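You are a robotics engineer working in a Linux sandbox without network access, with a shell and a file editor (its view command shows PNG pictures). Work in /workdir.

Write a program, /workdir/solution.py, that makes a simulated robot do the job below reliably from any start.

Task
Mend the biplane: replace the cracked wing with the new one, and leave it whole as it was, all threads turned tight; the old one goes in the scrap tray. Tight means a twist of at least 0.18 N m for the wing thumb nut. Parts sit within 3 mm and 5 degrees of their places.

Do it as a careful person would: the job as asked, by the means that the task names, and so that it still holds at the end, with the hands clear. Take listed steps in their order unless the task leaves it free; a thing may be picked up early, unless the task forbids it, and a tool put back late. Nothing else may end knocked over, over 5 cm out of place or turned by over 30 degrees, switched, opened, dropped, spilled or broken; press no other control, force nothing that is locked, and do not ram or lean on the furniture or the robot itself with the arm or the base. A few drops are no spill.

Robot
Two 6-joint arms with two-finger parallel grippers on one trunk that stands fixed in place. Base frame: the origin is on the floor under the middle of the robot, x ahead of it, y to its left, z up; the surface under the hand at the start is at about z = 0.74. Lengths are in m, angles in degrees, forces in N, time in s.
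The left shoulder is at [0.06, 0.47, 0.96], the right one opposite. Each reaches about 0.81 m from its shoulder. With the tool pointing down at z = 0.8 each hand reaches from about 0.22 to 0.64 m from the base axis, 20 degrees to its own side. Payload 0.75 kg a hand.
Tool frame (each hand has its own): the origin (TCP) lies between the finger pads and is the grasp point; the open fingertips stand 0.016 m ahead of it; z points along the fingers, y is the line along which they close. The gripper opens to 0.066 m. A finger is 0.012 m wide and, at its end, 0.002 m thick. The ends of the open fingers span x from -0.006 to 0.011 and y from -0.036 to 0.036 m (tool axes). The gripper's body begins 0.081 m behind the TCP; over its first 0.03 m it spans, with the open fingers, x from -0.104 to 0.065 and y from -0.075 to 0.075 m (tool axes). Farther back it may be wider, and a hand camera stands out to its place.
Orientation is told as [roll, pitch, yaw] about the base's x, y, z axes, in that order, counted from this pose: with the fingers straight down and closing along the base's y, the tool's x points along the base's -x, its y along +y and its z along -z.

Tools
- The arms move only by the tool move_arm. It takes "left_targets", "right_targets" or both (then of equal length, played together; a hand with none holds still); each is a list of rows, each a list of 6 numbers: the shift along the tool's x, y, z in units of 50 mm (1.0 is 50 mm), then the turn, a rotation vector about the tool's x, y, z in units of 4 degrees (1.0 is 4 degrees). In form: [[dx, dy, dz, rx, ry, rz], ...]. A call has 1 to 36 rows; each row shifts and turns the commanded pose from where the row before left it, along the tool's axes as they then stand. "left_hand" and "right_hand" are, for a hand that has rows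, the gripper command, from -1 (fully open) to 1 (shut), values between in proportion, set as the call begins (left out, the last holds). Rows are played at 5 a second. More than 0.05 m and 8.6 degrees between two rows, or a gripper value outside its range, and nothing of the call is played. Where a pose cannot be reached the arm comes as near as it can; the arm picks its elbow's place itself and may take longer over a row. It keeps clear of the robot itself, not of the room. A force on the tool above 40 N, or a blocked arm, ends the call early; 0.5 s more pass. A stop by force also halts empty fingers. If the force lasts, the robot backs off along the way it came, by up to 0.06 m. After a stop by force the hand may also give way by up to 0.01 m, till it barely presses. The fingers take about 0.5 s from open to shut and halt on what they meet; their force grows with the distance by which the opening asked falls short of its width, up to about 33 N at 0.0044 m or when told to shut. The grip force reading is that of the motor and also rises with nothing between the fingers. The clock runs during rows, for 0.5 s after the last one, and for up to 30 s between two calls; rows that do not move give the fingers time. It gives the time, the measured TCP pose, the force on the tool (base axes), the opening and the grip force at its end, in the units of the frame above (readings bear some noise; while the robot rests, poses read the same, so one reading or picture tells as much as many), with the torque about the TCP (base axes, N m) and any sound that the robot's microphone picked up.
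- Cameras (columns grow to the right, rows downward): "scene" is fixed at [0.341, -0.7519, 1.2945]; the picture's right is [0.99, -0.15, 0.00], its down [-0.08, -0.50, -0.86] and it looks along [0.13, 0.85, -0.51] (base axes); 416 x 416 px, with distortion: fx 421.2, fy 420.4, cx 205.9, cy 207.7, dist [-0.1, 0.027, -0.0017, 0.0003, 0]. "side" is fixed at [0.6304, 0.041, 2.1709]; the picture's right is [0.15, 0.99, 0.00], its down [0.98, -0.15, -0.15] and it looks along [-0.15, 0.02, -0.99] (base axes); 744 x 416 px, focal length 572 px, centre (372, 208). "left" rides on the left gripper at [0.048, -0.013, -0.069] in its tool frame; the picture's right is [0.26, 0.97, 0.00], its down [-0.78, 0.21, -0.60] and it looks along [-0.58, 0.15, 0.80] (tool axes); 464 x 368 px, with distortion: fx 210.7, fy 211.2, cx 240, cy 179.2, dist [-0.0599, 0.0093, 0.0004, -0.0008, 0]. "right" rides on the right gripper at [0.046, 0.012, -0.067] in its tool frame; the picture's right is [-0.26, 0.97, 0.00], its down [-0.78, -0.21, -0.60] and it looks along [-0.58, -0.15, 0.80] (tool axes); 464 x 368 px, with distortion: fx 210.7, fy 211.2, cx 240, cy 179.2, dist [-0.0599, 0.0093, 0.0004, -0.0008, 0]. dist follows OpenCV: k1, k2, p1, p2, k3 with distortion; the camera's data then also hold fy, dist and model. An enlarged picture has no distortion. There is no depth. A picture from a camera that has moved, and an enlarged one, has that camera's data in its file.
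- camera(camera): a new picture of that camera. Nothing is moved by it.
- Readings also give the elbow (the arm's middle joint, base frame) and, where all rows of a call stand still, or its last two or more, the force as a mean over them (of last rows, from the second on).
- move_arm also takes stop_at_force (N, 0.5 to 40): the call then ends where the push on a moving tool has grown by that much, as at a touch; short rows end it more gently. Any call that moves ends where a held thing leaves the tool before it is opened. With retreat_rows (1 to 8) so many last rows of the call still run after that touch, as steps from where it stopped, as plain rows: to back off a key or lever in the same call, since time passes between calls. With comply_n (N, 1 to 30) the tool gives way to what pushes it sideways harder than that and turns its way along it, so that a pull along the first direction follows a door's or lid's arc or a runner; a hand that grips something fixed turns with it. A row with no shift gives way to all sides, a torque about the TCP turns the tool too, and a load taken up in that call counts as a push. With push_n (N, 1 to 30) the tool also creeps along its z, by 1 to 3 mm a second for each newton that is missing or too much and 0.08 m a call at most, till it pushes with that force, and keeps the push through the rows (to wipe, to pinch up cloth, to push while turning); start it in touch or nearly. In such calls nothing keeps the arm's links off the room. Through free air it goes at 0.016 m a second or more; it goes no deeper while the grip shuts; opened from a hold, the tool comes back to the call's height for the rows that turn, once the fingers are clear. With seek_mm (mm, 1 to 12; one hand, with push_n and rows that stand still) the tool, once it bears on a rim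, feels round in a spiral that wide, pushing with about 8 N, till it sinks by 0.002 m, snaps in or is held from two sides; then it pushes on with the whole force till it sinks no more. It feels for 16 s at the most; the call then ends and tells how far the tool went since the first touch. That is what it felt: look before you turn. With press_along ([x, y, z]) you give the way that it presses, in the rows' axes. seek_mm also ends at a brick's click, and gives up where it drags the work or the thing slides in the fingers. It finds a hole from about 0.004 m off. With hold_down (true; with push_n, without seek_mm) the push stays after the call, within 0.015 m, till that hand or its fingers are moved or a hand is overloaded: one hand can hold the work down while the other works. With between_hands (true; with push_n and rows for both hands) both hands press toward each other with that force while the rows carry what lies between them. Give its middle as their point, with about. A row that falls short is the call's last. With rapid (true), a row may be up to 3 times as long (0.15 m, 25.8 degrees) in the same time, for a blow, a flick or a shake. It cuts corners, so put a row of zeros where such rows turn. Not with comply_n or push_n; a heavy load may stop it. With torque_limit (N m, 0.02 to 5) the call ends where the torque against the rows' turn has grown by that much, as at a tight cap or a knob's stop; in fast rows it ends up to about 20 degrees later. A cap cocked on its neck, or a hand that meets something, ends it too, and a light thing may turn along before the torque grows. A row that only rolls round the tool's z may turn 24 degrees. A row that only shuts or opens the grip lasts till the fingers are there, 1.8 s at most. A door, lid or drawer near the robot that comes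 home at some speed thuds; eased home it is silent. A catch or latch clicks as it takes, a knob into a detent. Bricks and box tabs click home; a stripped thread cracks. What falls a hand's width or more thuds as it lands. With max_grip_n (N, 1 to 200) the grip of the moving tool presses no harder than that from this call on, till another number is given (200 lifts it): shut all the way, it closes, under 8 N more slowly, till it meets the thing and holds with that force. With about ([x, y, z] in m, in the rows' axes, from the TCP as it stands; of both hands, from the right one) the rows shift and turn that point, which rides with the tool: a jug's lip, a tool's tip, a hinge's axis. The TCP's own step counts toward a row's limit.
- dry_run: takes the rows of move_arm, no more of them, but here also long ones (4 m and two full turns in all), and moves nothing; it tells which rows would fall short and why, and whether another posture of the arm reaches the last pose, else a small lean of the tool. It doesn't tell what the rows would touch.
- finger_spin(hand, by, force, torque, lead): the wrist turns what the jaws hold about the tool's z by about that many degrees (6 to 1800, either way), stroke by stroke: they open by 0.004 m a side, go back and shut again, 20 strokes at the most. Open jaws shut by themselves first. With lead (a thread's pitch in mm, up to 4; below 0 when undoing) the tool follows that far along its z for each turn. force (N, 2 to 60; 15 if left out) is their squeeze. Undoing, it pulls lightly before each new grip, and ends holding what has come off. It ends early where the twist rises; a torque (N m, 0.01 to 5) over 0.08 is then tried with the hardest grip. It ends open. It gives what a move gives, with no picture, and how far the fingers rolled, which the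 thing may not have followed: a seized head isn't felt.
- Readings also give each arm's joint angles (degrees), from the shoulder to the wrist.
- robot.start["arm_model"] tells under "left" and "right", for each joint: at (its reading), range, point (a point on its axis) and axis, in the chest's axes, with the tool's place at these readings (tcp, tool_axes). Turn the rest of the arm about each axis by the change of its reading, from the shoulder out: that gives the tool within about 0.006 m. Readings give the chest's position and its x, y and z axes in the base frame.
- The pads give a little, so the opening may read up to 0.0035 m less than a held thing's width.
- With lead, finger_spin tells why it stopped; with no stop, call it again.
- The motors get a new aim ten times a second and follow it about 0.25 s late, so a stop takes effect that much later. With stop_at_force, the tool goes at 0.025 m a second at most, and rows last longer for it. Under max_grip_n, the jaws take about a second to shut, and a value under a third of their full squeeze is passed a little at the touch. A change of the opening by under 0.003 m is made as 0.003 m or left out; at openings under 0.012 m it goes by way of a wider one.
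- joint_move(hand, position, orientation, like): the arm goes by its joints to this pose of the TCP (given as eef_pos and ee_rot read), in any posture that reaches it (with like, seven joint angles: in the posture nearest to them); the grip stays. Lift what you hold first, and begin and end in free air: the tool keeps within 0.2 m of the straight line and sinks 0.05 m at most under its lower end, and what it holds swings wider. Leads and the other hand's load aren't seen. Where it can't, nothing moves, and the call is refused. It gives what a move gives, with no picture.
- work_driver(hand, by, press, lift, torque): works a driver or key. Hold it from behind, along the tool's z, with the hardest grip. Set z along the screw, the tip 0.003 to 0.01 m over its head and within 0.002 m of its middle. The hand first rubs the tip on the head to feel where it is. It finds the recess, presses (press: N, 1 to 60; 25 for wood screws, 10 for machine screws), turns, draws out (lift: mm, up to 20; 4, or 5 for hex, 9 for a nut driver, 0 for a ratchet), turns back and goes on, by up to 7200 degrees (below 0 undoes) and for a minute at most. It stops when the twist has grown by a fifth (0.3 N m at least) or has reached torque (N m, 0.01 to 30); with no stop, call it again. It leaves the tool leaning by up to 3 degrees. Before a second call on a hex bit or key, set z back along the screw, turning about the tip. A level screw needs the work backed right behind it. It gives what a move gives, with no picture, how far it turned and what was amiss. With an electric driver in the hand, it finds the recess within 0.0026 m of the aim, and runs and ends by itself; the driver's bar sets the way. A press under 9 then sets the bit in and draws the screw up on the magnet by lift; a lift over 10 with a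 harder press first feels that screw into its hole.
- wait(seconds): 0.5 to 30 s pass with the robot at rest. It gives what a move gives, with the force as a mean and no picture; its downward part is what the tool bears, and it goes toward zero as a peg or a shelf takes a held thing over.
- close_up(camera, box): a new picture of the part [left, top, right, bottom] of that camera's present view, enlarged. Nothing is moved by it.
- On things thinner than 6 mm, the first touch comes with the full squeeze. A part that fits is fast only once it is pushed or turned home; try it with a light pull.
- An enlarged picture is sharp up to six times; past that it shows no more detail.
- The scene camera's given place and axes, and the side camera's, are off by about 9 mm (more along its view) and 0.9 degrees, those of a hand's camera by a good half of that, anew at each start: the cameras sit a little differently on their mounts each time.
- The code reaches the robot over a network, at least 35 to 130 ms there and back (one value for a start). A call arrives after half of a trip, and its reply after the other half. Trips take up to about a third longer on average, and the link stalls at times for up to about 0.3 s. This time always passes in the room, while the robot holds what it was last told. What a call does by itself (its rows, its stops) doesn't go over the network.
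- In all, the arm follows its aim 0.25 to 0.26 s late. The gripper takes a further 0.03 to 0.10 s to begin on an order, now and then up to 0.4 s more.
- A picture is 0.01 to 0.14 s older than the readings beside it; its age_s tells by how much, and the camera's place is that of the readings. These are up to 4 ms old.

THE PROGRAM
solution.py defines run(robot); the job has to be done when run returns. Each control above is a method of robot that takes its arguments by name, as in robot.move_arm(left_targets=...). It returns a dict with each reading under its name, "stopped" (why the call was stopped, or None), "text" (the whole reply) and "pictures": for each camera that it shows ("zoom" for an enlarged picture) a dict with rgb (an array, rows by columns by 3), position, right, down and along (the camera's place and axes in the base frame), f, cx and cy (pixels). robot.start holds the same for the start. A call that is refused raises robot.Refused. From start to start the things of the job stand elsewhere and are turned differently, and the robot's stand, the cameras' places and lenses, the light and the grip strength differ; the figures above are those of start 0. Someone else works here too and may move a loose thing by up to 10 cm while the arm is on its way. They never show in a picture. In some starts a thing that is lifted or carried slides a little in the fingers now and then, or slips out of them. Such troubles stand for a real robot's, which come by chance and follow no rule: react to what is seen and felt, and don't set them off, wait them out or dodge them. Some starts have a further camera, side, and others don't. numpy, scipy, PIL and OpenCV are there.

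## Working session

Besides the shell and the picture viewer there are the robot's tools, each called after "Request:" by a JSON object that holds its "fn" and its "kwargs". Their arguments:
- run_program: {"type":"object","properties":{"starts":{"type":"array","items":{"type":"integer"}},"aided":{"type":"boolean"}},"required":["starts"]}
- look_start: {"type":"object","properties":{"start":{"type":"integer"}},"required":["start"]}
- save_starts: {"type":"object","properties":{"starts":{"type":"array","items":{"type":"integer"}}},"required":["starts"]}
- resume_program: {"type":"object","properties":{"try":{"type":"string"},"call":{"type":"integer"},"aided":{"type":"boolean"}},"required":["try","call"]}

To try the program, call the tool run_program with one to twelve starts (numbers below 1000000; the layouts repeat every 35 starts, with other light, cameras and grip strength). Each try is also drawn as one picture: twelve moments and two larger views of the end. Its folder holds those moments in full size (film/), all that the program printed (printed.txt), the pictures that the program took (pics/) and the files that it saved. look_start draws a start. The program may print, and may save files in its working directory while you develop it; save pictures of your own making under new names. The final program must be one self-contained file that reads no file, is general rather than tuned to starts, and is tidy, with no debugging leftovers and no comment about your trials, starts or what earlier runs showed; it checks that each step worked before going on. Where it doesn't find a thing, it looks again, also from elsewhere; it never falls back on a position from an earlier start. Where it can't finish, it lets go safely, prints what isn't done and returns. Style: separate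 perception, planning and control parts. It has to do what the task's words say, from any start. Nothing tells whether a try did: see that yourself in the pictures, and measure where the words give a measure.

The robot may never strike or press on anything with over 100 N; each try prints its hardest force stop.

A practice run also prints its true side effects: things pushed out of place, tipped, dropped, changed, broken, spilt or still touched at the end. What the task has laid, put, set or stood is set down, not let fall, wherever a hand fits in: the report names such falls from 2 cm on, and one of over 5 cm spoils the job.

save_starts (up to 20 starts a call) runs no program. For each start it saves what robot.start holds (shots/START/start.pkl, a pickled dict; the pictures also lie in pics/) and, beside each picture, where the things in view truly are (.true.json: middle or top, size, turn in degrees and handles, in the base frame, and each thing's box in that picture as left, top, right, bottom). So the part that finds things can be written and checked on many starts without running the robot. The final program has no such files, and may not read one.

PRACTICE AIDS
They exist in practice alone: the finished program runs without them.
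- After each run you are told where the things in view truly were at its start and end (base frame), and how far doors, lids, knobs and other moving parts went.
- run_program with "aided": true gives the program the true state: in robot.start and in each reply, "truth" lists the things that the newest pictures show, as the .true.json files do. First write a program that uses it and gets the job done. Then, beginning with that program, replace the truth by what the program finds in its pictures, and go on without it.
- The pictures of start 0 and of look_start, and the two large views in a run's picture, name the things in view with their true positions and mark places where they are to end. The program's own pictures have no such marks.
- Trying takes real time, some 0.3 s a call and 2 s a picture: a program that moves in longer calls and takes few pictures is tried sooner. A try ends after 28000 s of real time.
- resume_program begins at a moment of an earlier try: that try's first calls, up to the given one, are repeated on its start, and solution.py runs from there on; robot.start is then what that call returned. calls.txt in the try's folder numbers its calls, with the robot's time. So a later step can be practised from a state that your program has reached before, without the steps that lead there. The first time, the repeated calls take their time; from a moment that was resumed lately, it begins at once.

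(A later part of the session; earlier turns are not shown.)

Request:
{"fn": "run_program", "kwargs": {"starts": [110,111,112,113,114,115,116,117,118,119,120,121]}}

```text
start 110: the program ran to its end; ended at 287 s after 136 calls; force stops 0; side effects: none; picture: runs/052_start110/film.png
truly, at the start (base frame, m): biplane fuselage middle [0.404, -0.004, 0.799], turned 175.0 degrees; new wing middle [0.638, 0.277, 0.757], turned -61.0 degrees; red cabin block middle [0.407, 0.03, 0.822], turned 175.0 degrees; upper wing middle [0.407, 0.03, 0.822], turned 175.0 degrees; wing thumb nut middle [0.407, 0.03, 0.852], turned 175.0 degrees; cracked wing middle [0.407, 0.03, 0.801], turned 175.0 degrees; scrap tray top [0.55, -0.3, 0.744], turned -90.0 degrees; scrap tray middle [0.55, -0.3, 0.751], turned -90.0 degrees
truly, at the end (base frame, m): biplane fuselage middle [0.404, -0.004, 0.799], turned 175.0 degrees; new wing middle [0.638, 0.277, 0.757], turned -61.0 degrees; red cabin block middle [0.407, 0.03, 0.822], turned 175.0 degrees; upper wing middle [0.407, 0.03, 0.822], turned 175.0 degrees; wing thumb nut middle [0.407, 0.03, 0.852], turned 175.0 degrees; cracked wing middle [0.407, 0.03, 0.801], turned 175.0 degrees; scrap tray top [0.55, -0.3, 0.744], turned -90.0 degrees; scrap tray middle [0.55, -0.3, 0.751], turned -90.0 degrees
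Setback: the biplane is not where it was last seen.
Setback: the biplane is not where it was last seen.
Setback: the biplane is not where it was last seen.
Setback: the biplane is not where it was last seen.
Setback: the biplane is not where it was last seen.
Setback: the biplane is not where it was last seen.
Setback: the biplane is not where it was last seen.
Setback: the biplane is not where it was last seen.
Not done: bring the plane within reach; take off the thumb nut; take off the upper wing; take off the cabin; put the cracked wing in the scrap tray; put on the new wing; put on the cabin; put on the upper wing; put on and tighten the thumb nut; put the plane back in its place.

start 111: the program ran to its end; ended at 791 s after 496 calls; force stops 0; side effects: none; picture: runs/052_start111/film.png
truly, at the start (base frame, m): biplane fuselage middle [0.458, 0.135, 0.799], turned 166.0 degrees; new wing middle [0.477, 0.364, 0.757], turned -90.0 degrees; red cabin block middle [0.466, 0.167, 0.822], turned 166.0 degrees; upper wing middle [0.466, 0.167, 0.822], turned 166.0 degrees; wing thumb nut middle [0.466, 0.167, 0.852], turned 166.0 degrees; cracked wing middle [0.466, 0.167, 0.801], turned 166.0 degrees; scrap tray top [0.5, -0.2, 0.744], turned -90.0 degrees; scrap tray middle [0.5, -0.2, 0.751], turned -90.0 degrees; wing rest middle [0.477, 0.364, 0.747], turned -90.0 degrees; leaflet middle [0.743, 0.019, 0.873], turned -87.0 degrees
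truly, at the end (base frame, m): biplane fuselage middle [0.446, 0.14, 0.799], turned 160.0 degrees; new wing middle [0.458, 0.172, 0.801], turned 160.0 degrees; red cabin block middle [0.458, 0.172, 0.822], turned 160.0 degrees; upper wing middle [0.458, 0.172, 0.822], turned 159.0 degrees; wing thumb nut middle [0.458, 0.172, 0.852], turned -50.0 degrees; cracked wing middle [0.501, -0.199, 0.747], turned -90.0 degrees; scrap tray top [0.5, -0.2, 0.744], turned -90.0 degrees; wing rest middle [0.474, 0.364, 0.747], turned -89.0 degrees
Setback: the thumb nut slipped out of the fingers.
Setback: the new wing slipped out of the fingers.

start 112: the program ran to its end; ended at 623 s after 438 calls; force stops 0; side effects: none; picture: runs/052_start112/film.png
truly, at the start (base frame, m): biplane fuselage middle [0.374, 0.206, 0.799], turned -178.0 degrees; new wing middle [0.606, 0.336, 0.757], turned -69.0 degrees; red cabin block middle [0.373, 0.24, 0.822], turned -178.0 degrees; upper wing middle [0.373, 0.24, 0.822], turned -178.0 degrees; wing thumb nut middle [0.373, 0.24, 0.852], turned -178.0 degrees; cracked wing middle [0.373, 0.24, 0.801], turned -178.0 degrees; scrap tray top [0.5, -0.2, 0.744], turned -90.0 degrees; scrap tray middle [0.5, -0.2, 0.751], turned -90.0 degrees; leaflet middle [0.722, -0.034, 0.873], turned -76.0 degrees; wing rest middle [0.606, 0.336, 0.747], turned -69.0 degrees
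truly, at the end (base frame, m): biplane fuselage middle [0.363, 0.208, 0.799], turned 178.0 degrees; new wing middle [0.364, 0.242, 0.801], turned 177.0 degrees; red cabin block middle [0.364, 0.242, 0.822], turned 177.0 degrees; upper wing middle [0.364, 0.242, 0.822], turned 176.0 degrees; wing thumb nut middle [0.364, 0.242, 0.852], turned -31.0 degrees; cracked wing middle [0.498, -0.199, 0.747], turned -90.0 degrees; scrap tray top [0.494, -0.2, 0.744], turned -91.0 degrees

start 113: the program ran to its end; ended at 613 s after 421 calls; force stops 0; side effects: none; picture: runs/052_start113/film.png
truly, at the start (base frame, m): biplane fuselage middle [0.374, 0.123, 0.799], turned -160.0 degrees; new wing middle [0.477, 0.371, 0.757], turned -61.0 degrees; red cabin block middle [0.362, 0.155, 0.822], turned -160.0 degrees; upper wing middle [0.362, 0.155, 0.822], turned -160.0 degrees; wing thumb nut middle [0.362, 0.155, 0.852], turned -160.0 degrees; cracked wing middle [0.362, 0.155, 0.801], turned -160.0 degrees; scrap tray top [0.5, -0.15, 0.744], turned -90.0 degrees; scrap tray middle [0.5, -0.15, 0.751], turned -90.0 degrees; wing rest middle [0.477, 0.371, 0.747], turned -61.0 degrees; leaflet middle [0.688, 0.256, 0.873], turned -98.0 degrees
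truly, at the end (base frame, m): biplane fuselage middle [0.363, 0.132, 0.799], turned -165.0 degrees; new wing middle [0.354, 0.165, 0.801], turned -165.0 degrees; red cabin block middle [0.354, 0.165, 0.822], turned -165.0 degrees; upper wing middle [0.355, 0.165, 0.822], turned -165.0 degrees; wing thumb nut middle [0.354, 0.165, 0.852], turned -44.0 degrees; cracked wing middle [0.5, -0.15, 0.747], turned -90.0 degrees; scrap tray top [0.499, -0.15, 0.744], turned -90.0 degrees; wing rest middle [0.476, 0.371, 0.747], turned -61.0 degrees

start 114: the program ran to its end; ended at 763 s after 511 calls; force stops 0; side effects: none; picture: runs/052_start114/film.png
truly, at the start (base frame, m): biplane fuselage middle [0.491, 0.063, 0.799], turned 179.0 degrees; new wing middle [0.524, 0.29, 0.757], turned -110.0 degrees; red cabin block middle [0.491, 0.097, 0.822], turned 179.0 degrees; upper wing middle [0.491, 0.097, 0.822], turned 179.0 degrees; wing thumb nut middle [0.491, 0.097, 0.852], turned 179.0 degrees; cracked wing middle [0.491, 0.097, 0.801], turned 179.0 degrees; scrap tray top [0.5, -0.25, 0.744], turned -90.0 degrees; scrap tray middle [0.5, -0.25, 0.751], turned -90.0 degrees; wing rest middle [0.524, 0.29, 0.747], turned -110.0 degrees
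truly, at the end (base frame, m): biplane fuselage middle [0.49, 0.064, 0.799], turned 180.0 degrees; new wing middle [0.49, 0.097, 0.801], turned -1.0 degrees; red cabin block middle [0.49, 0.097, 0.822], turned -180.0 degrees; upper wing middle [0.49, 0.097, 0.822], turned 180.0 degrees; wing thumb nut middle [0.491, 0.098, 0.852], turned 1.0 degrees; cracked wing middle [0.499, -0.246, 0.747], turned 90.0 degrees; scrap tray top [0.501, -0.25, 0.744], turned -90.0 degrees; wing rest middle [0.524, 0.29, 0.747], turned -110.0 degrees; scrap tray middle [0.501, -0.25, 0.751], turned -90.0 degrees
Setback: the thumb nut is not where it was last seen.

start 115: the program ran to its end; ended at 637 s after 437 calls; force stops 0; side effects: none; picture: runs/052_start115/film.png
truly, at the start (base frame, m): biplane fuselage middle [0.369, 0.072, 0.799], turned -178.0 degrees; new wing middle [0.471, 0.311, 0.757], turned -118.0 degrees; red cabin block middle [0.368, 0.106, 0.822], turned -178.0 degrees; upper wing middle [0.368, 0.106, 0.822], turned -178.0 degrees; wing thumb nut middle [0.368, 0.106, 0.852], turned -178.0 degrees; cracked wing middle [0.368, 0.106, 0.801], turned -178.0 degrees; scrap tray top [0.5, -0.25, 0.744], turned -90.0 degrees; scrap tray middle [0.5, -0.25, 0.751], turned -90.0 degrees
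truly, at the end (base frame, m): biplane fuselage middle [0.365, 0.081, 0.799], turned -179.0 degrees; new wing middle [0.363, 0.115, 0.801], turned -180.0 degrees; red cabin block middle [0.363, 0.115, 0.822], turned -179.0 degrees; upper wing middle [0.363, 0.115, 0.822], turned -180.0 degrees; wing thumb nut middle [0.364, 0.115, 0.852], turned -59.0 degrees; cracked wing middle [0.503, -0.249, 0.747], turned -90.0 degrees; scrap tray top [0.504, -0.249, 0.744], turned -90.0 degrees; wing rest middle [0.473, 0.31, 0.747], turned -119.0 degrees; scrap tray middle [0.504, -0.249, 0.751], turned -90.0 degrees

start 116: the program ran to its end; ended at 682 s after 430 calls; force stops 0; side effects: none; picture: runs/052_start116/film.png
truly, at the start (base frame, m): biplane fuselage middle [0.472, 0.117, 0.799], turned 127.0 degrees; new wing middle [0.363, 0.363, 0.757], turned -55.0 degrees; red cabin block middle [0.499, 0.137, 0.822], turned 127.0 degrees; upper wing middle [0.499, 0.137, 0.822], turned 127.0 degrees; wing thumb nut middle [0.499, 0.137, 0.852], turned 127.0 degrees; cracked wing middle [0.499, 0.137, 0.801], turned 127.0 degrees; scrap tray top [0.45, -0.15, 0.744], turned -90.0 degrees; wing rest middle [0.363, 0.363, 0.747], turned -55.0 degrees; scrap tray middle [0.45, -0.15, 0.751], turned -90.0 degrees
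truly, at the end (base frame, m): biplane fuselage middle [0.462, 0.129, 0.799], turned 129.0 degrees; new wing middle [0.488, 0.15, 0.801], turned 129.0 degrees; red cabin block middle [0.488, 0.15, 0.822], turned 128.0 degrees; upper wing middle [0.488, 0.15, 0.822], turned 129.0 degrees; wing thumb nut middle [0.488, 0.151, 0.852], turned -19.0 degrees; cracked wing middle [0.452, -0.149, 0.747], turned 90.0 degrees; scrap tray top [0.452, -0.15, 0.744], turned -90.0 degrees; wing rest middle [0.365, 0.364, 0.747], turned -54.0 degrees

start 117: the program ran to its end; ended at 714 s after 471 calls; force stops 0; side effects: none; picture: runs/052_start117/film.png
truly, at the start (base frame, m): biplane fuselage middle [0.459, 0.129, 0.799], turned -143.0 degrees; new wing middle [0.326, 0.412, 0.757], turned -52.0 degrees; red cabin block middle [0.439, 0.156, 0.822], turned -143.0 degrees; upper wing middle [0.439, 0.156, 0.822], turned -143.0 degrees; wing thumb nut middle [0.439, 0.156, 0.852], turned -143.0 degrees; cracked wing middle [0.439, 0.156, 0.801], turned -143.0 degrees; scrap tray top [0.45, -0.15, 0.744], turned -90.0 degrees; scrap tray middle [0.45, -0.15, 0.751], turned -90.0 degrees; wing rest middle [0.326, 0.412, 0.747], turned -52.0 degrees; leaflet middle [0.691, 0.067, 0.873], turned -87.0 degrees
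truly, at the end (base frame, m): biplane fuselage middle [0.439, 0.139, 0.799], turned -154.0 degrees; new wing middle [0.425, 0.17, 0.801], turned -154.0 degrees; red cabin block middle [0.425, 0.169, 0.822], turned -155.0 degrees; upper wing middle [0.425, 0.169, 0.822], turned -155.0 degrees; wing thumb nut middle [0.425, 0.169, 0.852], turned -35.0 degrees; cracked wing middle [0.45, -0.148, 0.747], turned 90.0 degrees; scrap tray top [0.45, -0.15, 0.744], turned -90.0 degrees; wing rest middle [0.325, 0.411, 0.747], turned -53.0 degrees

start 118: the program ran to its end; ended at 641 s after 431 calls; force stops 0; side effects: none; picture: runs/052_start118/film.png
truly, at the start (base frame, m): biplane fuselage middle [0.407, 0.158, 0.799], turned 122.0 degrees; new wing middle [0.463, 0.431, 0.757], turned -60.0 degrees; red cabin block middle [0.435, 0.176, 0.822], turned 122.0 degrees; upper wing middle [0.435, 0.176, 0.822], turned 122.0 degrees; wing thumb nut middle [0.435, 0.176, 0.852], turned 122.0 degrees; cracked wing middle [0.435, 0.176, 0.801], turned 122.0 degrees; scrap tray top [0.5, -0.15, 0.744], turned -90.0 degrees; scrap tray middle [0.5, -0.15, 0.751], turned -90.0 degrees; wing rest middle [0.463, 0.431, 0.747], turned -60.0 degrees
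truly, at the end (base frame, m): biplane fuselage middle [0.405, 0.165, 0.799], turned 125.0 degrees; new wing middle [0.433, 0.185, 0.801], turned -55.0 degrees; red cabin block middle [0.433, 0.185, 0.822], turned 125.0 degrees; upper wing middle [0.433, 0.185, 0.822], turned 125.0 degrees; wing thumb nut middle [0.433, 0.185, 0.852], turned -52.0 degrees; cracked wing middle [0.501, -0.149, 0.747], turned -90.0 degrees; scrap tray top [0.501, -0.15, 0.744], turned -90.0 degrees; wing rest middle [0.462, 0.431, 0.747], turned -61.0 degrees

start 119: the program ran to its end; ended at 658 s after 437 calls; force stops 0; side effects: none; picture: runs/052_start119/film.png
truly, at the start (base frame, m): biplane fuselage middle [0.39, 0.217, 0.799], turned 173.0 degrees; new wing middle [0.612, 0.298, 0.757], turned -101.0 degrees; red cabin block middle [0.394, 0.25, 0.822], turned 173.0 degrees; upper wing middle [0.394, 0.25, 0.822], turned 173.0 degrees; wing thumb nut middle [0.394, 0.25, 0.852], turned 173.0 degrees; cracked wing middle [0.394, 0.25, 0.801], turned 173.0 degrees; scrap tray top [0.5, -0.25, 0.744], turned -90.0 degrees; scrap tray middle [0.5, -0.25, 0.751], turned -90.0 degrees; leaflet middle [0.756, -0.072, 0.873], turned -79.0 degrees
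truly, at the end (base frame, m): biplane fuselage middle [0.38, 0.222, 0.799], turned 170.0 degrees; new wing middle [0.387, 0.255, 0.801], turned 169.0 degrees; red cabin block middle [0.387, 0.256, 0.822], turned 169.0 degrees; upper wing middle [0.387, 0.256, 0.822], turned 169.0 degrees; wing thumb nut middle [0.386, 0.255, 0.852], turned -10.0 degrees; cracked wing middle [0.503, -0.25, 0.747], turned -90.0 degrees; scrap tray top [0.504, -0.249, 0.744], turned -89.0 degrees; scrap tray middle [0.504, -0.249, 0.751], turned -89.0 degrees

start 120: the program ran to its end; ended at 658 s after 425 calls; force stops 0; side effects: none; picture: runs/052_start120/film.png
truly, at the start (base frame, m): biplane fuselage middle [0.461, 0.138, 0.799], turned -170.0 degrees; new wing middle [0.39, 0.402, 0.757], turned -92.0 degrees; red cabin block middle [0.456, 0.171, 0.822], turned -170.0 degrees; upper wing middle [0.456, 0.171, 0.822], turned -170.0 degrees; wing thumb nut middle [0.456, 0.171, 0.852], turned -170.0 degrees; cracked wing middle [0.456, 0.171, 0.801], turned -170.0 degrees; scrap tray top [0.5, -0.2, 0.744], turned -90.0 degrees; scrap tray middle [0.5, -0.2, 0.751], turned -90.0 degrees
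truly, at the end (base frame, m): biplane fuselage middle [0.458, 0.143, 0.799], turned -171.0 degrees; new wing middle [0.452, 0.176, 0.801], turned 8.0 degrees; red cabin block middle [0.452, 0.176, 0.822], turned -172.0 degrees; upper wing middle [0.452, 0.177, 0.822], turned -172.0 degrees; wing thumb nut middle [0.452, 0.176, 0.852], turned -51.0 degrees; cracked wing middle [0.501, -0.198, 0.747], turned -90.0 degrees; scrap tray top [0.501, -0.2, 0.744], turned -90.0 degrees; wing rest middle [0.388, 0.402, 0.747], turned -93.0 degrees

start 121: the program ran to its end; ended at 652 s after 439 calls; force stops 0; side effects: none; picture: runs/052_start121/film.png
truly, at the start (base frame, m): biplane fuselage middle [0.436, 0.068, 0.799], turned 175.0 degrees; new wing middle [0.503, 0.344, 0.757], turned -79.0 degrees; red cabin block middle [0.439, 0.102, 0.822], turned 175.0 degrees; upper wing middle [0.439, 0.102, 0.822], turned 175.0 degrees; wing thumb nut middle [0.439, 0.102, 0.852], turned 175.0 degrees; cracked wing middle [0.439, 0.102, 0.801], turned 175.0 degrees; scrap tray top [0.5, -0.25, 0.744], turned -90.0 degrees; wing rest middle [0.503, 0.344, 0.747], turned -79.0 degrees; scrap tray middle [0.5, -0.25, 0.751], turned -90.0 degrees
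truly, at the end (base frame, m): biplane fuselage middle [0.427, 0.082, 0.799], turned 177.0 degrees; new wing middle [0.429, 0.115, 0.801], turned 176.0 degrees; red cabin block middle [0.429, 0.115, 0.822], turned 176.0 degrees; upper wing middle [0.429, 0.115, 0.822], turned 177.0 degrees; wing thumb nut middle [0.429, 0.115, 0.852], turned -1.0 degrees; cracked wing middle [0.499, -0.247, 0.747], turned 90.0 degrees; scrap tray top [0.499, -0.25, 0.744], turned -90.0 degrees; wing rest middle [0.504, 0.344, 0.747], turned -78.0 degrees; scrap tray middle [0.499, -0.25, 0.751], turned -90.0 degrees
```

```bash
cd /workdir && cut -c1-170 runs/052_start110/out.txt | head -70; cat src/l_scout.py src/f_eyes.py
```

```text
0 ===== 0 find the things t 0.0
1 move left [ 326.7  133.2 1070. ] [ 0.2  -0.4   2.7  -0.4  -0.2   0.01] [1.7, -1.8, 0.4]
2 move left [ 299.9  470.1 1070. ] [ 0.6 -0.8 -2.  -0.2  0.3 -0. ] [-2.0, 0.4, 0.1]
3 move right [ 333.7 -112.8 1070. ] [-0.7 -0.2  2.7  0.3 -0.3 -0. ] [0.1, -1.8, -2.0]
4 move right [ 279.9  -99.9 1070. ] [-0.8  0.2  0.   0.   0.1  0.1] [5.2, 7.7, 3.6]
6 move right [ 309.9  -99.9 1070. ] [ 0.8   0.3   0.1   0.09 -0.3  -0.16] [-1.0, -2.6, -3.4]
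8 move right [ 309.9 -469.9 1070. ] [ 1.8  -0.1  -2.1  -0.09  0.5  -0.14] [-1.6, -1.1, 0.0]
10 move right [ 279.9 -469.9 1070. ] [-1.7   0.7   1.6   0.2  -0.3  -0.13] [-1.5, 0.2, -3.5]
12 move left [ 279.9  100.1 1070. ] [-1.2 -1.  -0.9  0.   0.1  0.2] [1.4, -3.4, 2.5]
14 move left [ 309.9  100.1 1070. ] [ 0.4   0.2   2.1  -0.09 -0.4   0.06] [-1.2, 3.5, -4.1]
16 move left [ 309.9  470.1 1070. ] [ 1.1  -1.7  -1.    0.09  0.5   0.04] [-1.6, 0.6, -0.2]
18 move left [ 279.9  470.1 1070. ] [ 0.2 -1.   2.5  0.  -0.4 -0.1] [-0.3, 0.5, -2.0]
20 move left [588.14 259.13 960.  ] [-0.76  1.03 -7.1   0.2   0.78 -0.07] [-3.4, 1.3, -0.6]
21 guess new wing [672. 264. 760.] 184 0.6
21 update new wing 184 0.6 [-0.81 -0.71  0.24 -7.77 -7.11 -0.72] 23.1
22 move left [ 542.27  250.89 1070.  ] [-1.06  1.84  3.59 -0.05 -0.17  0.09] [-3.0, 1.6, -3.3]
23 move left [ 299.9  470.1 1070. ] [-1.98  0.92 -0.69  0.25  0.11  0.04] [2.1, 0.8, 1.5]
24 move right [ 368.2   -48.15 1046.  ] [ 0.3   0.95 -3.1  -0.04  0.28 -0.07] [-7.1, -9.5, -4.6]
25 guess upper wing [400.  28. 846.] 234 0.89
25 facing [(108, np.float64(0.69)), (46, np.float64(0.44))]
25 update upper wing 234 0.89 [-0.1  -0.21  0.43 -1.88 -3.08 -0.05] 3.3
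25 guess scrap tray [ 540. -280.  762.] 53 0.0
25 guess scrap tray [ 540. -332.  762.] 72 0.81
25 update scrap tray 72 0.81 [ 0.05  0.02 -1.96 -0.71  1.18  0.01] 1.0
25 update upper wing 141 0.91 [-1.18  7.61  1.05 -1.47 -0.94  0.24] 11.0
25 update biplane 77 0.91 [ 4.88  1.17  8.02  0.52 -2.45  0.17] 5.1
25 update scrap tray 71 0.81 [ 0.21  0.89  0.57 -0.25  0.69 -0.51] 0.8
25 no sight new wing 96 0.18
25 update upper wing 146 0.95 [ 8.48  0.54  7.13  0.93  1.53 -0.49] 11.0
25 update biplane 112 0.91 [ 1.2   0.81  3.43  0.75  0.12 -0.28] 10.8
25 no sight thumb nut 23 0.31
25 update scrap tray 125 0.92 [ 0.47  1.73  3.28  0.27  0.73 -0.47] 9.2
25 update scrap tray 125 0.9 [ 3.56  1.7  -2.49  0.58 -0.76  0.19] 4.1
25 update scrap tray 51 0.86 [ 0.23 -0.03 -0.49  0.17 -0.18  0.23] 0.5
25 no sight new wing 0 0.0
25 no sight upper wing 36 0.02
25 no sight biplane 6 0.0
25 no sight thumb nut 0 0.0
25 no sight new wing 57 0.02
25 no sight upper wing 37 0.0
25 no sight biplane 16 0.05
25 no sight thumb nut 4 0.0
25 no sight scrap tray 5 0.0
25 no sight new wing 0 0.0
25 no sight upper wing 0 0.0
25 no sight new wing 10 0.08
26 move right [ 554.92 -312.35  962.  ] [-0.61  2.68  0.51  0.05 -0.14  0.3 ] [-5.4, -2.1, -2.5]
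27 update scrap tray 118 0.92 [ 1.03 -0.31 -1.81  0.21 -0.16  0.02] 2.8
27 ===== 1 bring the plane within reach t 56.3
28 move right [ 545.36 -318.69 1070.  ] [-0.02  0.08 -1.77 -0.09  0.02  0.07] [-14.1, -4.5, -7.2]
29 move right [ 299.9 -469.9 1070. ] [-2.44 -0.47  1.05 -0.1   0.5  -0.21] [2.8, -0.4, 4.4]
30 move left [398.75  42.42 998.  ] [ 0.01  1.2   1.78 -0.11 -0.11  0.17] [7.1, -8.7, 3.4]
31 no sight upper wing 17 0.05
31 no sight biplane 15 0.09
31 no sight thumb nut 8 0.14
32 move left [404.96  34.58 998.  ] [ 1.11 -1.2   1.3  -0.53 -0.37 -0.12] [3.9, -5.6, 2.6]
33 no sight upper wing 20 0.08
33 no sight biplane 33 0.16
33 no sight thumb nut 7 0.0
33 SETBACK the biplane is not where it was last seen [417.38  18.9  798.  ]
34 move left [398.75  42.42 998.  ] [ 0.71  0.12  4.06 -0.18 -0.34  0.07] [3.0, -4.6, 0.4]
35 guess upper wing [396. -28. 846.] 115 0.2
35 guess upper wing [371.14 -25.39 846.  ] 196 0.91
35 facing [(21, np.float64(0.47)), (26, np.float64(0.1))]
35 update upper wing 196 0.91 [-0.12  0.67  1.04 11.4  -4.07  0.47] 138.8
35 guess upper wing [420.86 -30.61 846.  ] 79 0.0
35 guess upper wing [344. -24. 846.] 91 0.15
35 guess upper wing [319.14 -21.39 846.  ] 92 0.15
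35 guess upper wing [368.86 -26.61 846.  ] 196 0.91
35 facing [(21, np.float64(0.47)), (25, np.float64(0.1))]
# =============================================================================
# Control: looking round
# =============================================================================

LOOKOUT = TABLE + 0.33


class Scout:
    """Takes the hands' cameras to where they show what is looked for."""

    def __init__(self, hands, eyes):
        self.hands, self.eyes, self.world = hands, eyes, eyes.world

    def nearer_hand(self, place):
        return min(self.hands, key=lambda hand: hand.radius(place[:3, 3]))

    def lookout(self, hand, ahead, inward, lean):
        x, y, _ = hand.arm.shoulder
        return down(x + ahead, y - hand.sign * inward, LOOKOUT, 0.0, lean)

    def rest(self, hand):
        goal = self.lookout(hand, 0.24, 0.0, 0.0)
        if norm(hand.miss(goal)[:3]) > 0.03:
            hand.travel(goal, LOOKOUT)

    def clear_for(self, hand):
        for other in self.hands:
            if other is not hand:
                self.rest(other)

    def tour(self, hand):
        """Snapshots of the hand's half of the table."""
        self.clear_for(hand)
        shots = []
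        for view in ((0.22, 0.37, 8), (0.25, 0.37, -22), (0.25, 0.0, -22), (0.22, 0.0, 8)):
            hand.travel(self.lookout(hand, *view), LOOKOUT)
            shots.append(Snapshot(hand))
        return shots

    def look_over(self, hand, place, roll=0.0):
        """A snapshot of a place from above; a hand that holds something looks past it."""
        self.clear_for(hand)
        x, y, z = place[:3, 3]
        height = LOOKOUT if hand.load else np.clip(z + 0.2, TRANSIT + 0.02, LOOKOUT)
        over = down(x, y, height, bearing(hand.outward(place[:3, 3])) + roll)
        hand.travel(over @ hand.aside(0.2 if hand.load else 0.0), height)
        return Snapshot(hand)

    def search(self, thing, shots):
        """Look closely at each place where the snapshots suggest the thing; tells whether it was found."""
        tried = []
        for guess in self.eyes.guesses(shots, thing):
            if len(tried) < 4 and all(norm(guess[:2, 3] - place[:2, 3]) > 0.06 for place in tried):
                tried.append(guess)
                looker = self.nearer_hand(guess)
                if any(self.eyes.locate(self.look_over(looker, guess, roll), thing) for roll in (0.0, 50.0 * looker.sign)):
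                    return True
        return False

    def find(self, thing, last_place, hand):
        """Find the plane or the tray anew: round its last place first, then all over the table."""
        if any(self.eyes.locate(self.look_over(hand, last_place, roll), thing) for roll in (0.0, 70.0, -70.0)):
            return
        if not any(self.search(thing, self.tour(looker)) for looker in sorted(self.hands, key=lambda other: other is not hand)):
            raise Setback(f"the {thing.name} is nowhere to be seen")

    def confirm(self, hand, thing):
        """Measure a thing from above."""
        place = self.world.place(thing)
        if not any(self.eyes.sight_any(self.look_over(hand, place, roll), thing) for roll in (0.0, -40.0 * hand.sign)):
            raise Lost(thing, place)

    def glance(self, hand, thing):
        """Measure what the hand holds, and a thing if enough of it shows; gives the snapshot if it did."""
        shot = Snapshot(hand)
        if hand.load:
            self.eyes.sight_load(shot)
        return shot if self.eyes.sight_any(shot, thing) else None

    def check(self, hand, thing):
        """Measure a thing that has to show from where the hand is."""
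        shot = self.glance(hand, thing)
        if not shot:
            raise Lost(thing, self.world.place(thing))
        return shot


# =============================================================================
# Perception: finding the things in snapshots
# =============================================================================

FREE_SPREAD = [0.02] * 3 + [0.08] * 3
HELD_SPREAD = [0.004, 0.002, 0.004, 0.015, 0.03, 0.1]
SLID_SPREAD = [0.01, 0.003, 0.01, 0.1, 0.1, 0.1]


class Eyes:
    """Keeps the map in step with what the hands' cameras show."""

    def __init__(self, kit, world):
        self.kit, self.world = kit, world

    def screen(self, shot, but=()):
        """Mark what the hand and the known things hide in a snapshot."""
        others = [apply(self.world.seen_in(shot, thing), solid)
                  for thing in self.world.known if thing not in but for solid in thing.shape.solids]
        shot.view.screen_off(shot.own_solids() + others)

    def fit_near(self, shot, shape, guess, radius):
        """The fit of a shape that lies within `radius` of a guess."""
        if radius > 5 * MM:
            step = max(radius / 8, 2 * MM)
            guess = search_edges(shot.view, shape, guess, grid(radius, step, (-2 * step, 0, 2 * step)), np.arange(-8, 9, 2), step)
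        guess = search_edges(shot.view, shape, guess, grid(3 * MM, MM), shape.fine_yaws(), 1.5 * MM)
        return fit_edges(shot.view, shape, guess, FREE_SPREAD, reaches=(6, 4, 2.5, 2, 2))

    def take_in(self, shot, thing, fit):
        if thing.shape.symmetry < 90:
            self.world.loosen(thing, 0.0, thing.shape.symmetry)
        if self.world.update(shot, thing, fit, most_surprise=25):
            return True
        self.world.loosen(thing.carrier or thing, 0.02, 10.0)
        self.world.loosen(thing, 0.0, 2.0)
        return self.world.update(shot, thing, fit, most_surprise=60)

    def sight(self, shot, thing):
        """Measure a thing that is about where the map has it; tells whether it was there, and lies as it did."""
        self.screen(shot, but=[thing])
        guess = self.world.seen_in(shot, thing)
        if len(shown_edges(shot.view, thing.shape, guess)) < 30:
            return False
        for radius in (0.0, 0.016):
            fit = self.fit_near(shot, thing.shape, guess, radius)
            if fit.good:
                return self.take_in(shot, thing, fit)
        trace("no sight", thing.name, fit.matched, round(fit.share, 2))  #DEV
        return False

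    def rise_of(self, shot, thing):
        """How far a thing is above its level; None if too little of it shows."""
        self.screen(shot, but=[thing])
        fit = self.fit_near(shot, thing.shape, self.world.seen_in(shot, thing), 0.0)
        trace("rise of", thing.name, fit.matched, ((shot.camera() @ fit.placed)[2, 3] - thing.level) * 1000)  #DEV
        return (shot.camera() @ fit.placed)[2, 3] - thing.level if fit.matched >= 30 else None

    def top_wing(self):
        wings = [wing for wing in self.kit.wings if wing.carrier]
        return wings[-1] if wings else None

    def sight_plane(self, shot):
        nut = self.kit.nut
        free_nut = nut if nut.carrier and nut is not shot.load else None
        return any([self.sight(shot, thing) for thing in (self.top_wing(), self.kit.plane, free_nut) if thing])

    def sight_any(self, shot, thing):
        """Measure a thing; a mounted part goes by the plane."""
        if thing is self.kit.plane or thing.carrier:
            return self.sight_plane(shot)
        return self.sight(shot, thing)

    def sight_load(self, shot):
        """Measure how the held part sits in the fingers; tells whether that could be seen."""
        hand, view = shot.hand, shot.view
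        shape, prior = hand.load.shape, inverse(hand.mount) @ hand.load_pose
        view.screen_off(shot.fingers)
        slides = np.array([(x, 0, z) for x in np.arange(-10, 10.5, 1.25) for z in np.arange(-12, 6.5, 1.5)]) * MM
        trials = [(np.zeros((1, 3)), 0, 0, HELD_SPREAD)] + [(slides, pitch, 0, HELD_SPREAD) for pitch in (0, 4, -4, 8, -8, 14, -14)]
        trials += [(slides, pitch, roll, SLID_SPREAD) for pitch in (0, 12, -12) for roll in (10, -10)]
        for shifts, pitch, roll, spread in trials:
            tipped = prior @ turn("x", roll) @ turn("y", pitch)
            guess = search_edges(view, shape, tipped, shifts, shape.fine_yaws(), 1.5 * MM)
            fit = fit_edges(view, shape, guess, spread, tipped, reaches=(6, 4, 2.5, 2, 2))
            if fit.good:
                trace("load", hand.load.name, fit.matched, round(fit.share, 2), to_vector(inverse(prior) @ fit.placed) * S6)  #DEV
                hand.load_pose = shot.load_pose = hand.mount @ fit.placed
                return True
        trace("no load sight", hand.load.name, fit.matched, round(fit.share, 2))  #DEV
        return False

    def group(self, thing):
        """The loose thing that this is or is mounted on, all that moves with it, and what marks it from afar."""
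        root = thing.carrier or thing
        if root is self.kit.plane:
            return root, [root] + self.kit.mounted(), self.top_wing() or root
        return root, [root], root

    def guesses(self, shots, thing):
        """The places of a level thing that its colour suggests, the likeliest first."""
        _, group, mark = self.group(thing)
        found = []
        for shot in shots:
            self.screen(shot, but=group)
            found += find_patches(shot.chart(mark.level + mark.shape.patch_height), mark.shape)
        return [flat(x, y, mark.level, yaw) for _, x, y, yaw in sorted(found, reverse=True)]

    def best_fit(self, shot, shape, place, radius):
        """The fit of a shape near a pose, either way round."""
        flips = (0, 180) if shape.symmetry == 360 else (0,)
        starts = [inverse(shot.camera()) @ place @ turn("z", flip) for flip in flips]
        return max((self.fit_near(shot, shape, start, radius) for start in starts), key=lambda fit: fit.share)

    def is_another(self, place, mark):
        """Whether something of the same colour is known to be at this very place."""
        others = [thing for thing in self.world.known if thing is not mark and thing.shape.paint == mark.shape.paint]
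        return any(norm(self.world.place(thing)[:3, 3] - place[:3, 3]) < 6 * MM for thing in others if thing is not self.kit.plane)

    def locate(self, shot, thing):
        """Find a level thing anywhere in a snapshot and enter it in the map; tells whether it was found."""
        root, group, mark = self.group(thing)
        before, was_known = self.world.place(root), root in self.world.known
        slides = (0.0, 0.025, -0.025) if mark in self.kit.wings else (0.0,)
        for guess in [guess @ shift(x=slide) for guess in self.guesses([shot], thing) for slide in slides]:
            self.screen(shot, but=group)
            fit = self.best_fit(shot, mark.shape, guess, 0.016)
            place = shot.camera() @ fit.placed
            trace("guess", mark.name, guess[:3, 3] * 1000, fit.matched, round(fit.share, 2))  #DEV
            if not fit.good or self.is_another(place, mark):
                continue
            if mark is not root:
                place = self.facing(shot, fit.placed) @ inverse(self.world.offset(mark))
            self.world.put(root, place, 0.1, 30.0)
            fit.placed = fit.placed @ turn("z", nearest_turn(self.world.seen_in(shot, mark), fit.placed, mark.shape.symmetry))
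            if self.world.update(shot, mark, fit, most_surprise=60):
                return True
            self.world.put(root, before)
            if not was_known:
                self.world.forget(root)
        return False

    def sharpen(self, shots, part, guess):
        """The pose of a wing that lies face up, level or not, by its edges; the guess itself if they do not show."""
        best, most = guess, 0
        for shot in shots if part in self.kit.wings and guess[2, 2] > 0.8 else ():
            self.screen(shot)
            fit = self.fit_near(shot, part.shape, inverse(shot.camera()) @ guess, 6 * MM)
            if fit.good and fit.matched > most:
                best, most = shot.camera() @ fit.placed, fit.matched
        trace("sharpen", most, difference(best, guess) * S6)  #DEV
        return best

    def on_stud(self, place):
        """Whether a part with this pose has the stud through its hole."""
        return norm(place[:2, 3] - self.world.place(self.kit.plane)[:2, 3]) < 6 * MM

    def enter_if_level(self, shots, part, guess):
        """Enter a part near a guess if it lies level and the right way up, loose or on the stud; tells whether it does."""
        if guess[2, 2] < 0.9:
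            return False
        places = []
        for shot in shots:
            self.screen(shot)
            fit = self.best_fit(shot, part.shape, flat(*guess[:3, 3], yaw_of(guess)), 6 * MM)
            places += [shot.camera() @ fit.placed] * bool(fit.good)
        if not places:
            return False
        place = places[0] @ turn("z", nearest_turn(self.world.place(part), places[0], part.shape.symmetry))
        on_stud, plane = self.on_stud(place), self.world.place(self.kit.plane)
        levels = [floor + part.height for floor in part.floors if floor < TRAY_RIM]
        levels = [part.seat] + [part.gate] * (part is self.kit.nut) if on_stud else levels
        height, tilt = np.median([(other[2, 3], tilt_of(other)) for other in places], 0)
        level = min(levels, key=lambda z: abs(z - height))
        trace("level?", part.name, len(places), place[:3, 3] * 1000, round(height * 1000, 1), round(tilt, 1), "on stud", on_stud)  #DEV
        if tilt > (4.0 if part in self.kit.wings else 10.0) or abs(level - height) > (3.5 * MM if on_stud else 5 * MM):
            return False
        part.level, part.carrier = level, self.kit.plane if on_stud else None
        if on_stud:
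            self.world.put(part, turn("z", yaw_of(inverse(plane) @ place)), 0.3 * MM, 5.0)
        else:
            self.world.put(part, place, 0.005, 5.0)
        return True

    def facing(self, shot, wing):
        """The pose of a mounted wing, turned so that its y points to the plane's tail."""
        plane, drop = self.kit.plane, shift(z=self.kit.plane.level - self.top_wing().level)
        shot.view.screen_off(shot.own_solids() + [apply(wing, solid) for solid in self.top_wing().shape.solids])
        options = [wing @ turn("z", flip) for flip in (0, 180)]
        fits = [self.fit_near(shot, plane.shape, option @ drop, 0.0) for option in options]
        trace("facing", [(f.matched, round(f.share, 2)) for f in fits])  #DEV
        return shot.camera() @ options[int(np.argmax([fit.matched * (fit.share + 0.1) for fit in fits]))]

    def table_heights(self, shots):
        for shot in shots:
            self.screen(shot)
        return chart_heights([shot.chart(TABLE) for shot in shots])


def nearest_turn(wanted, actual, symmetry):
    """The multiple of `symmetry` by which to turn a pose about its z so that it comes nearest to another."""
    twist = yaw_of(inverse(actual) @ wanted)
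    return twist - wrap(twist, symmetry)
```

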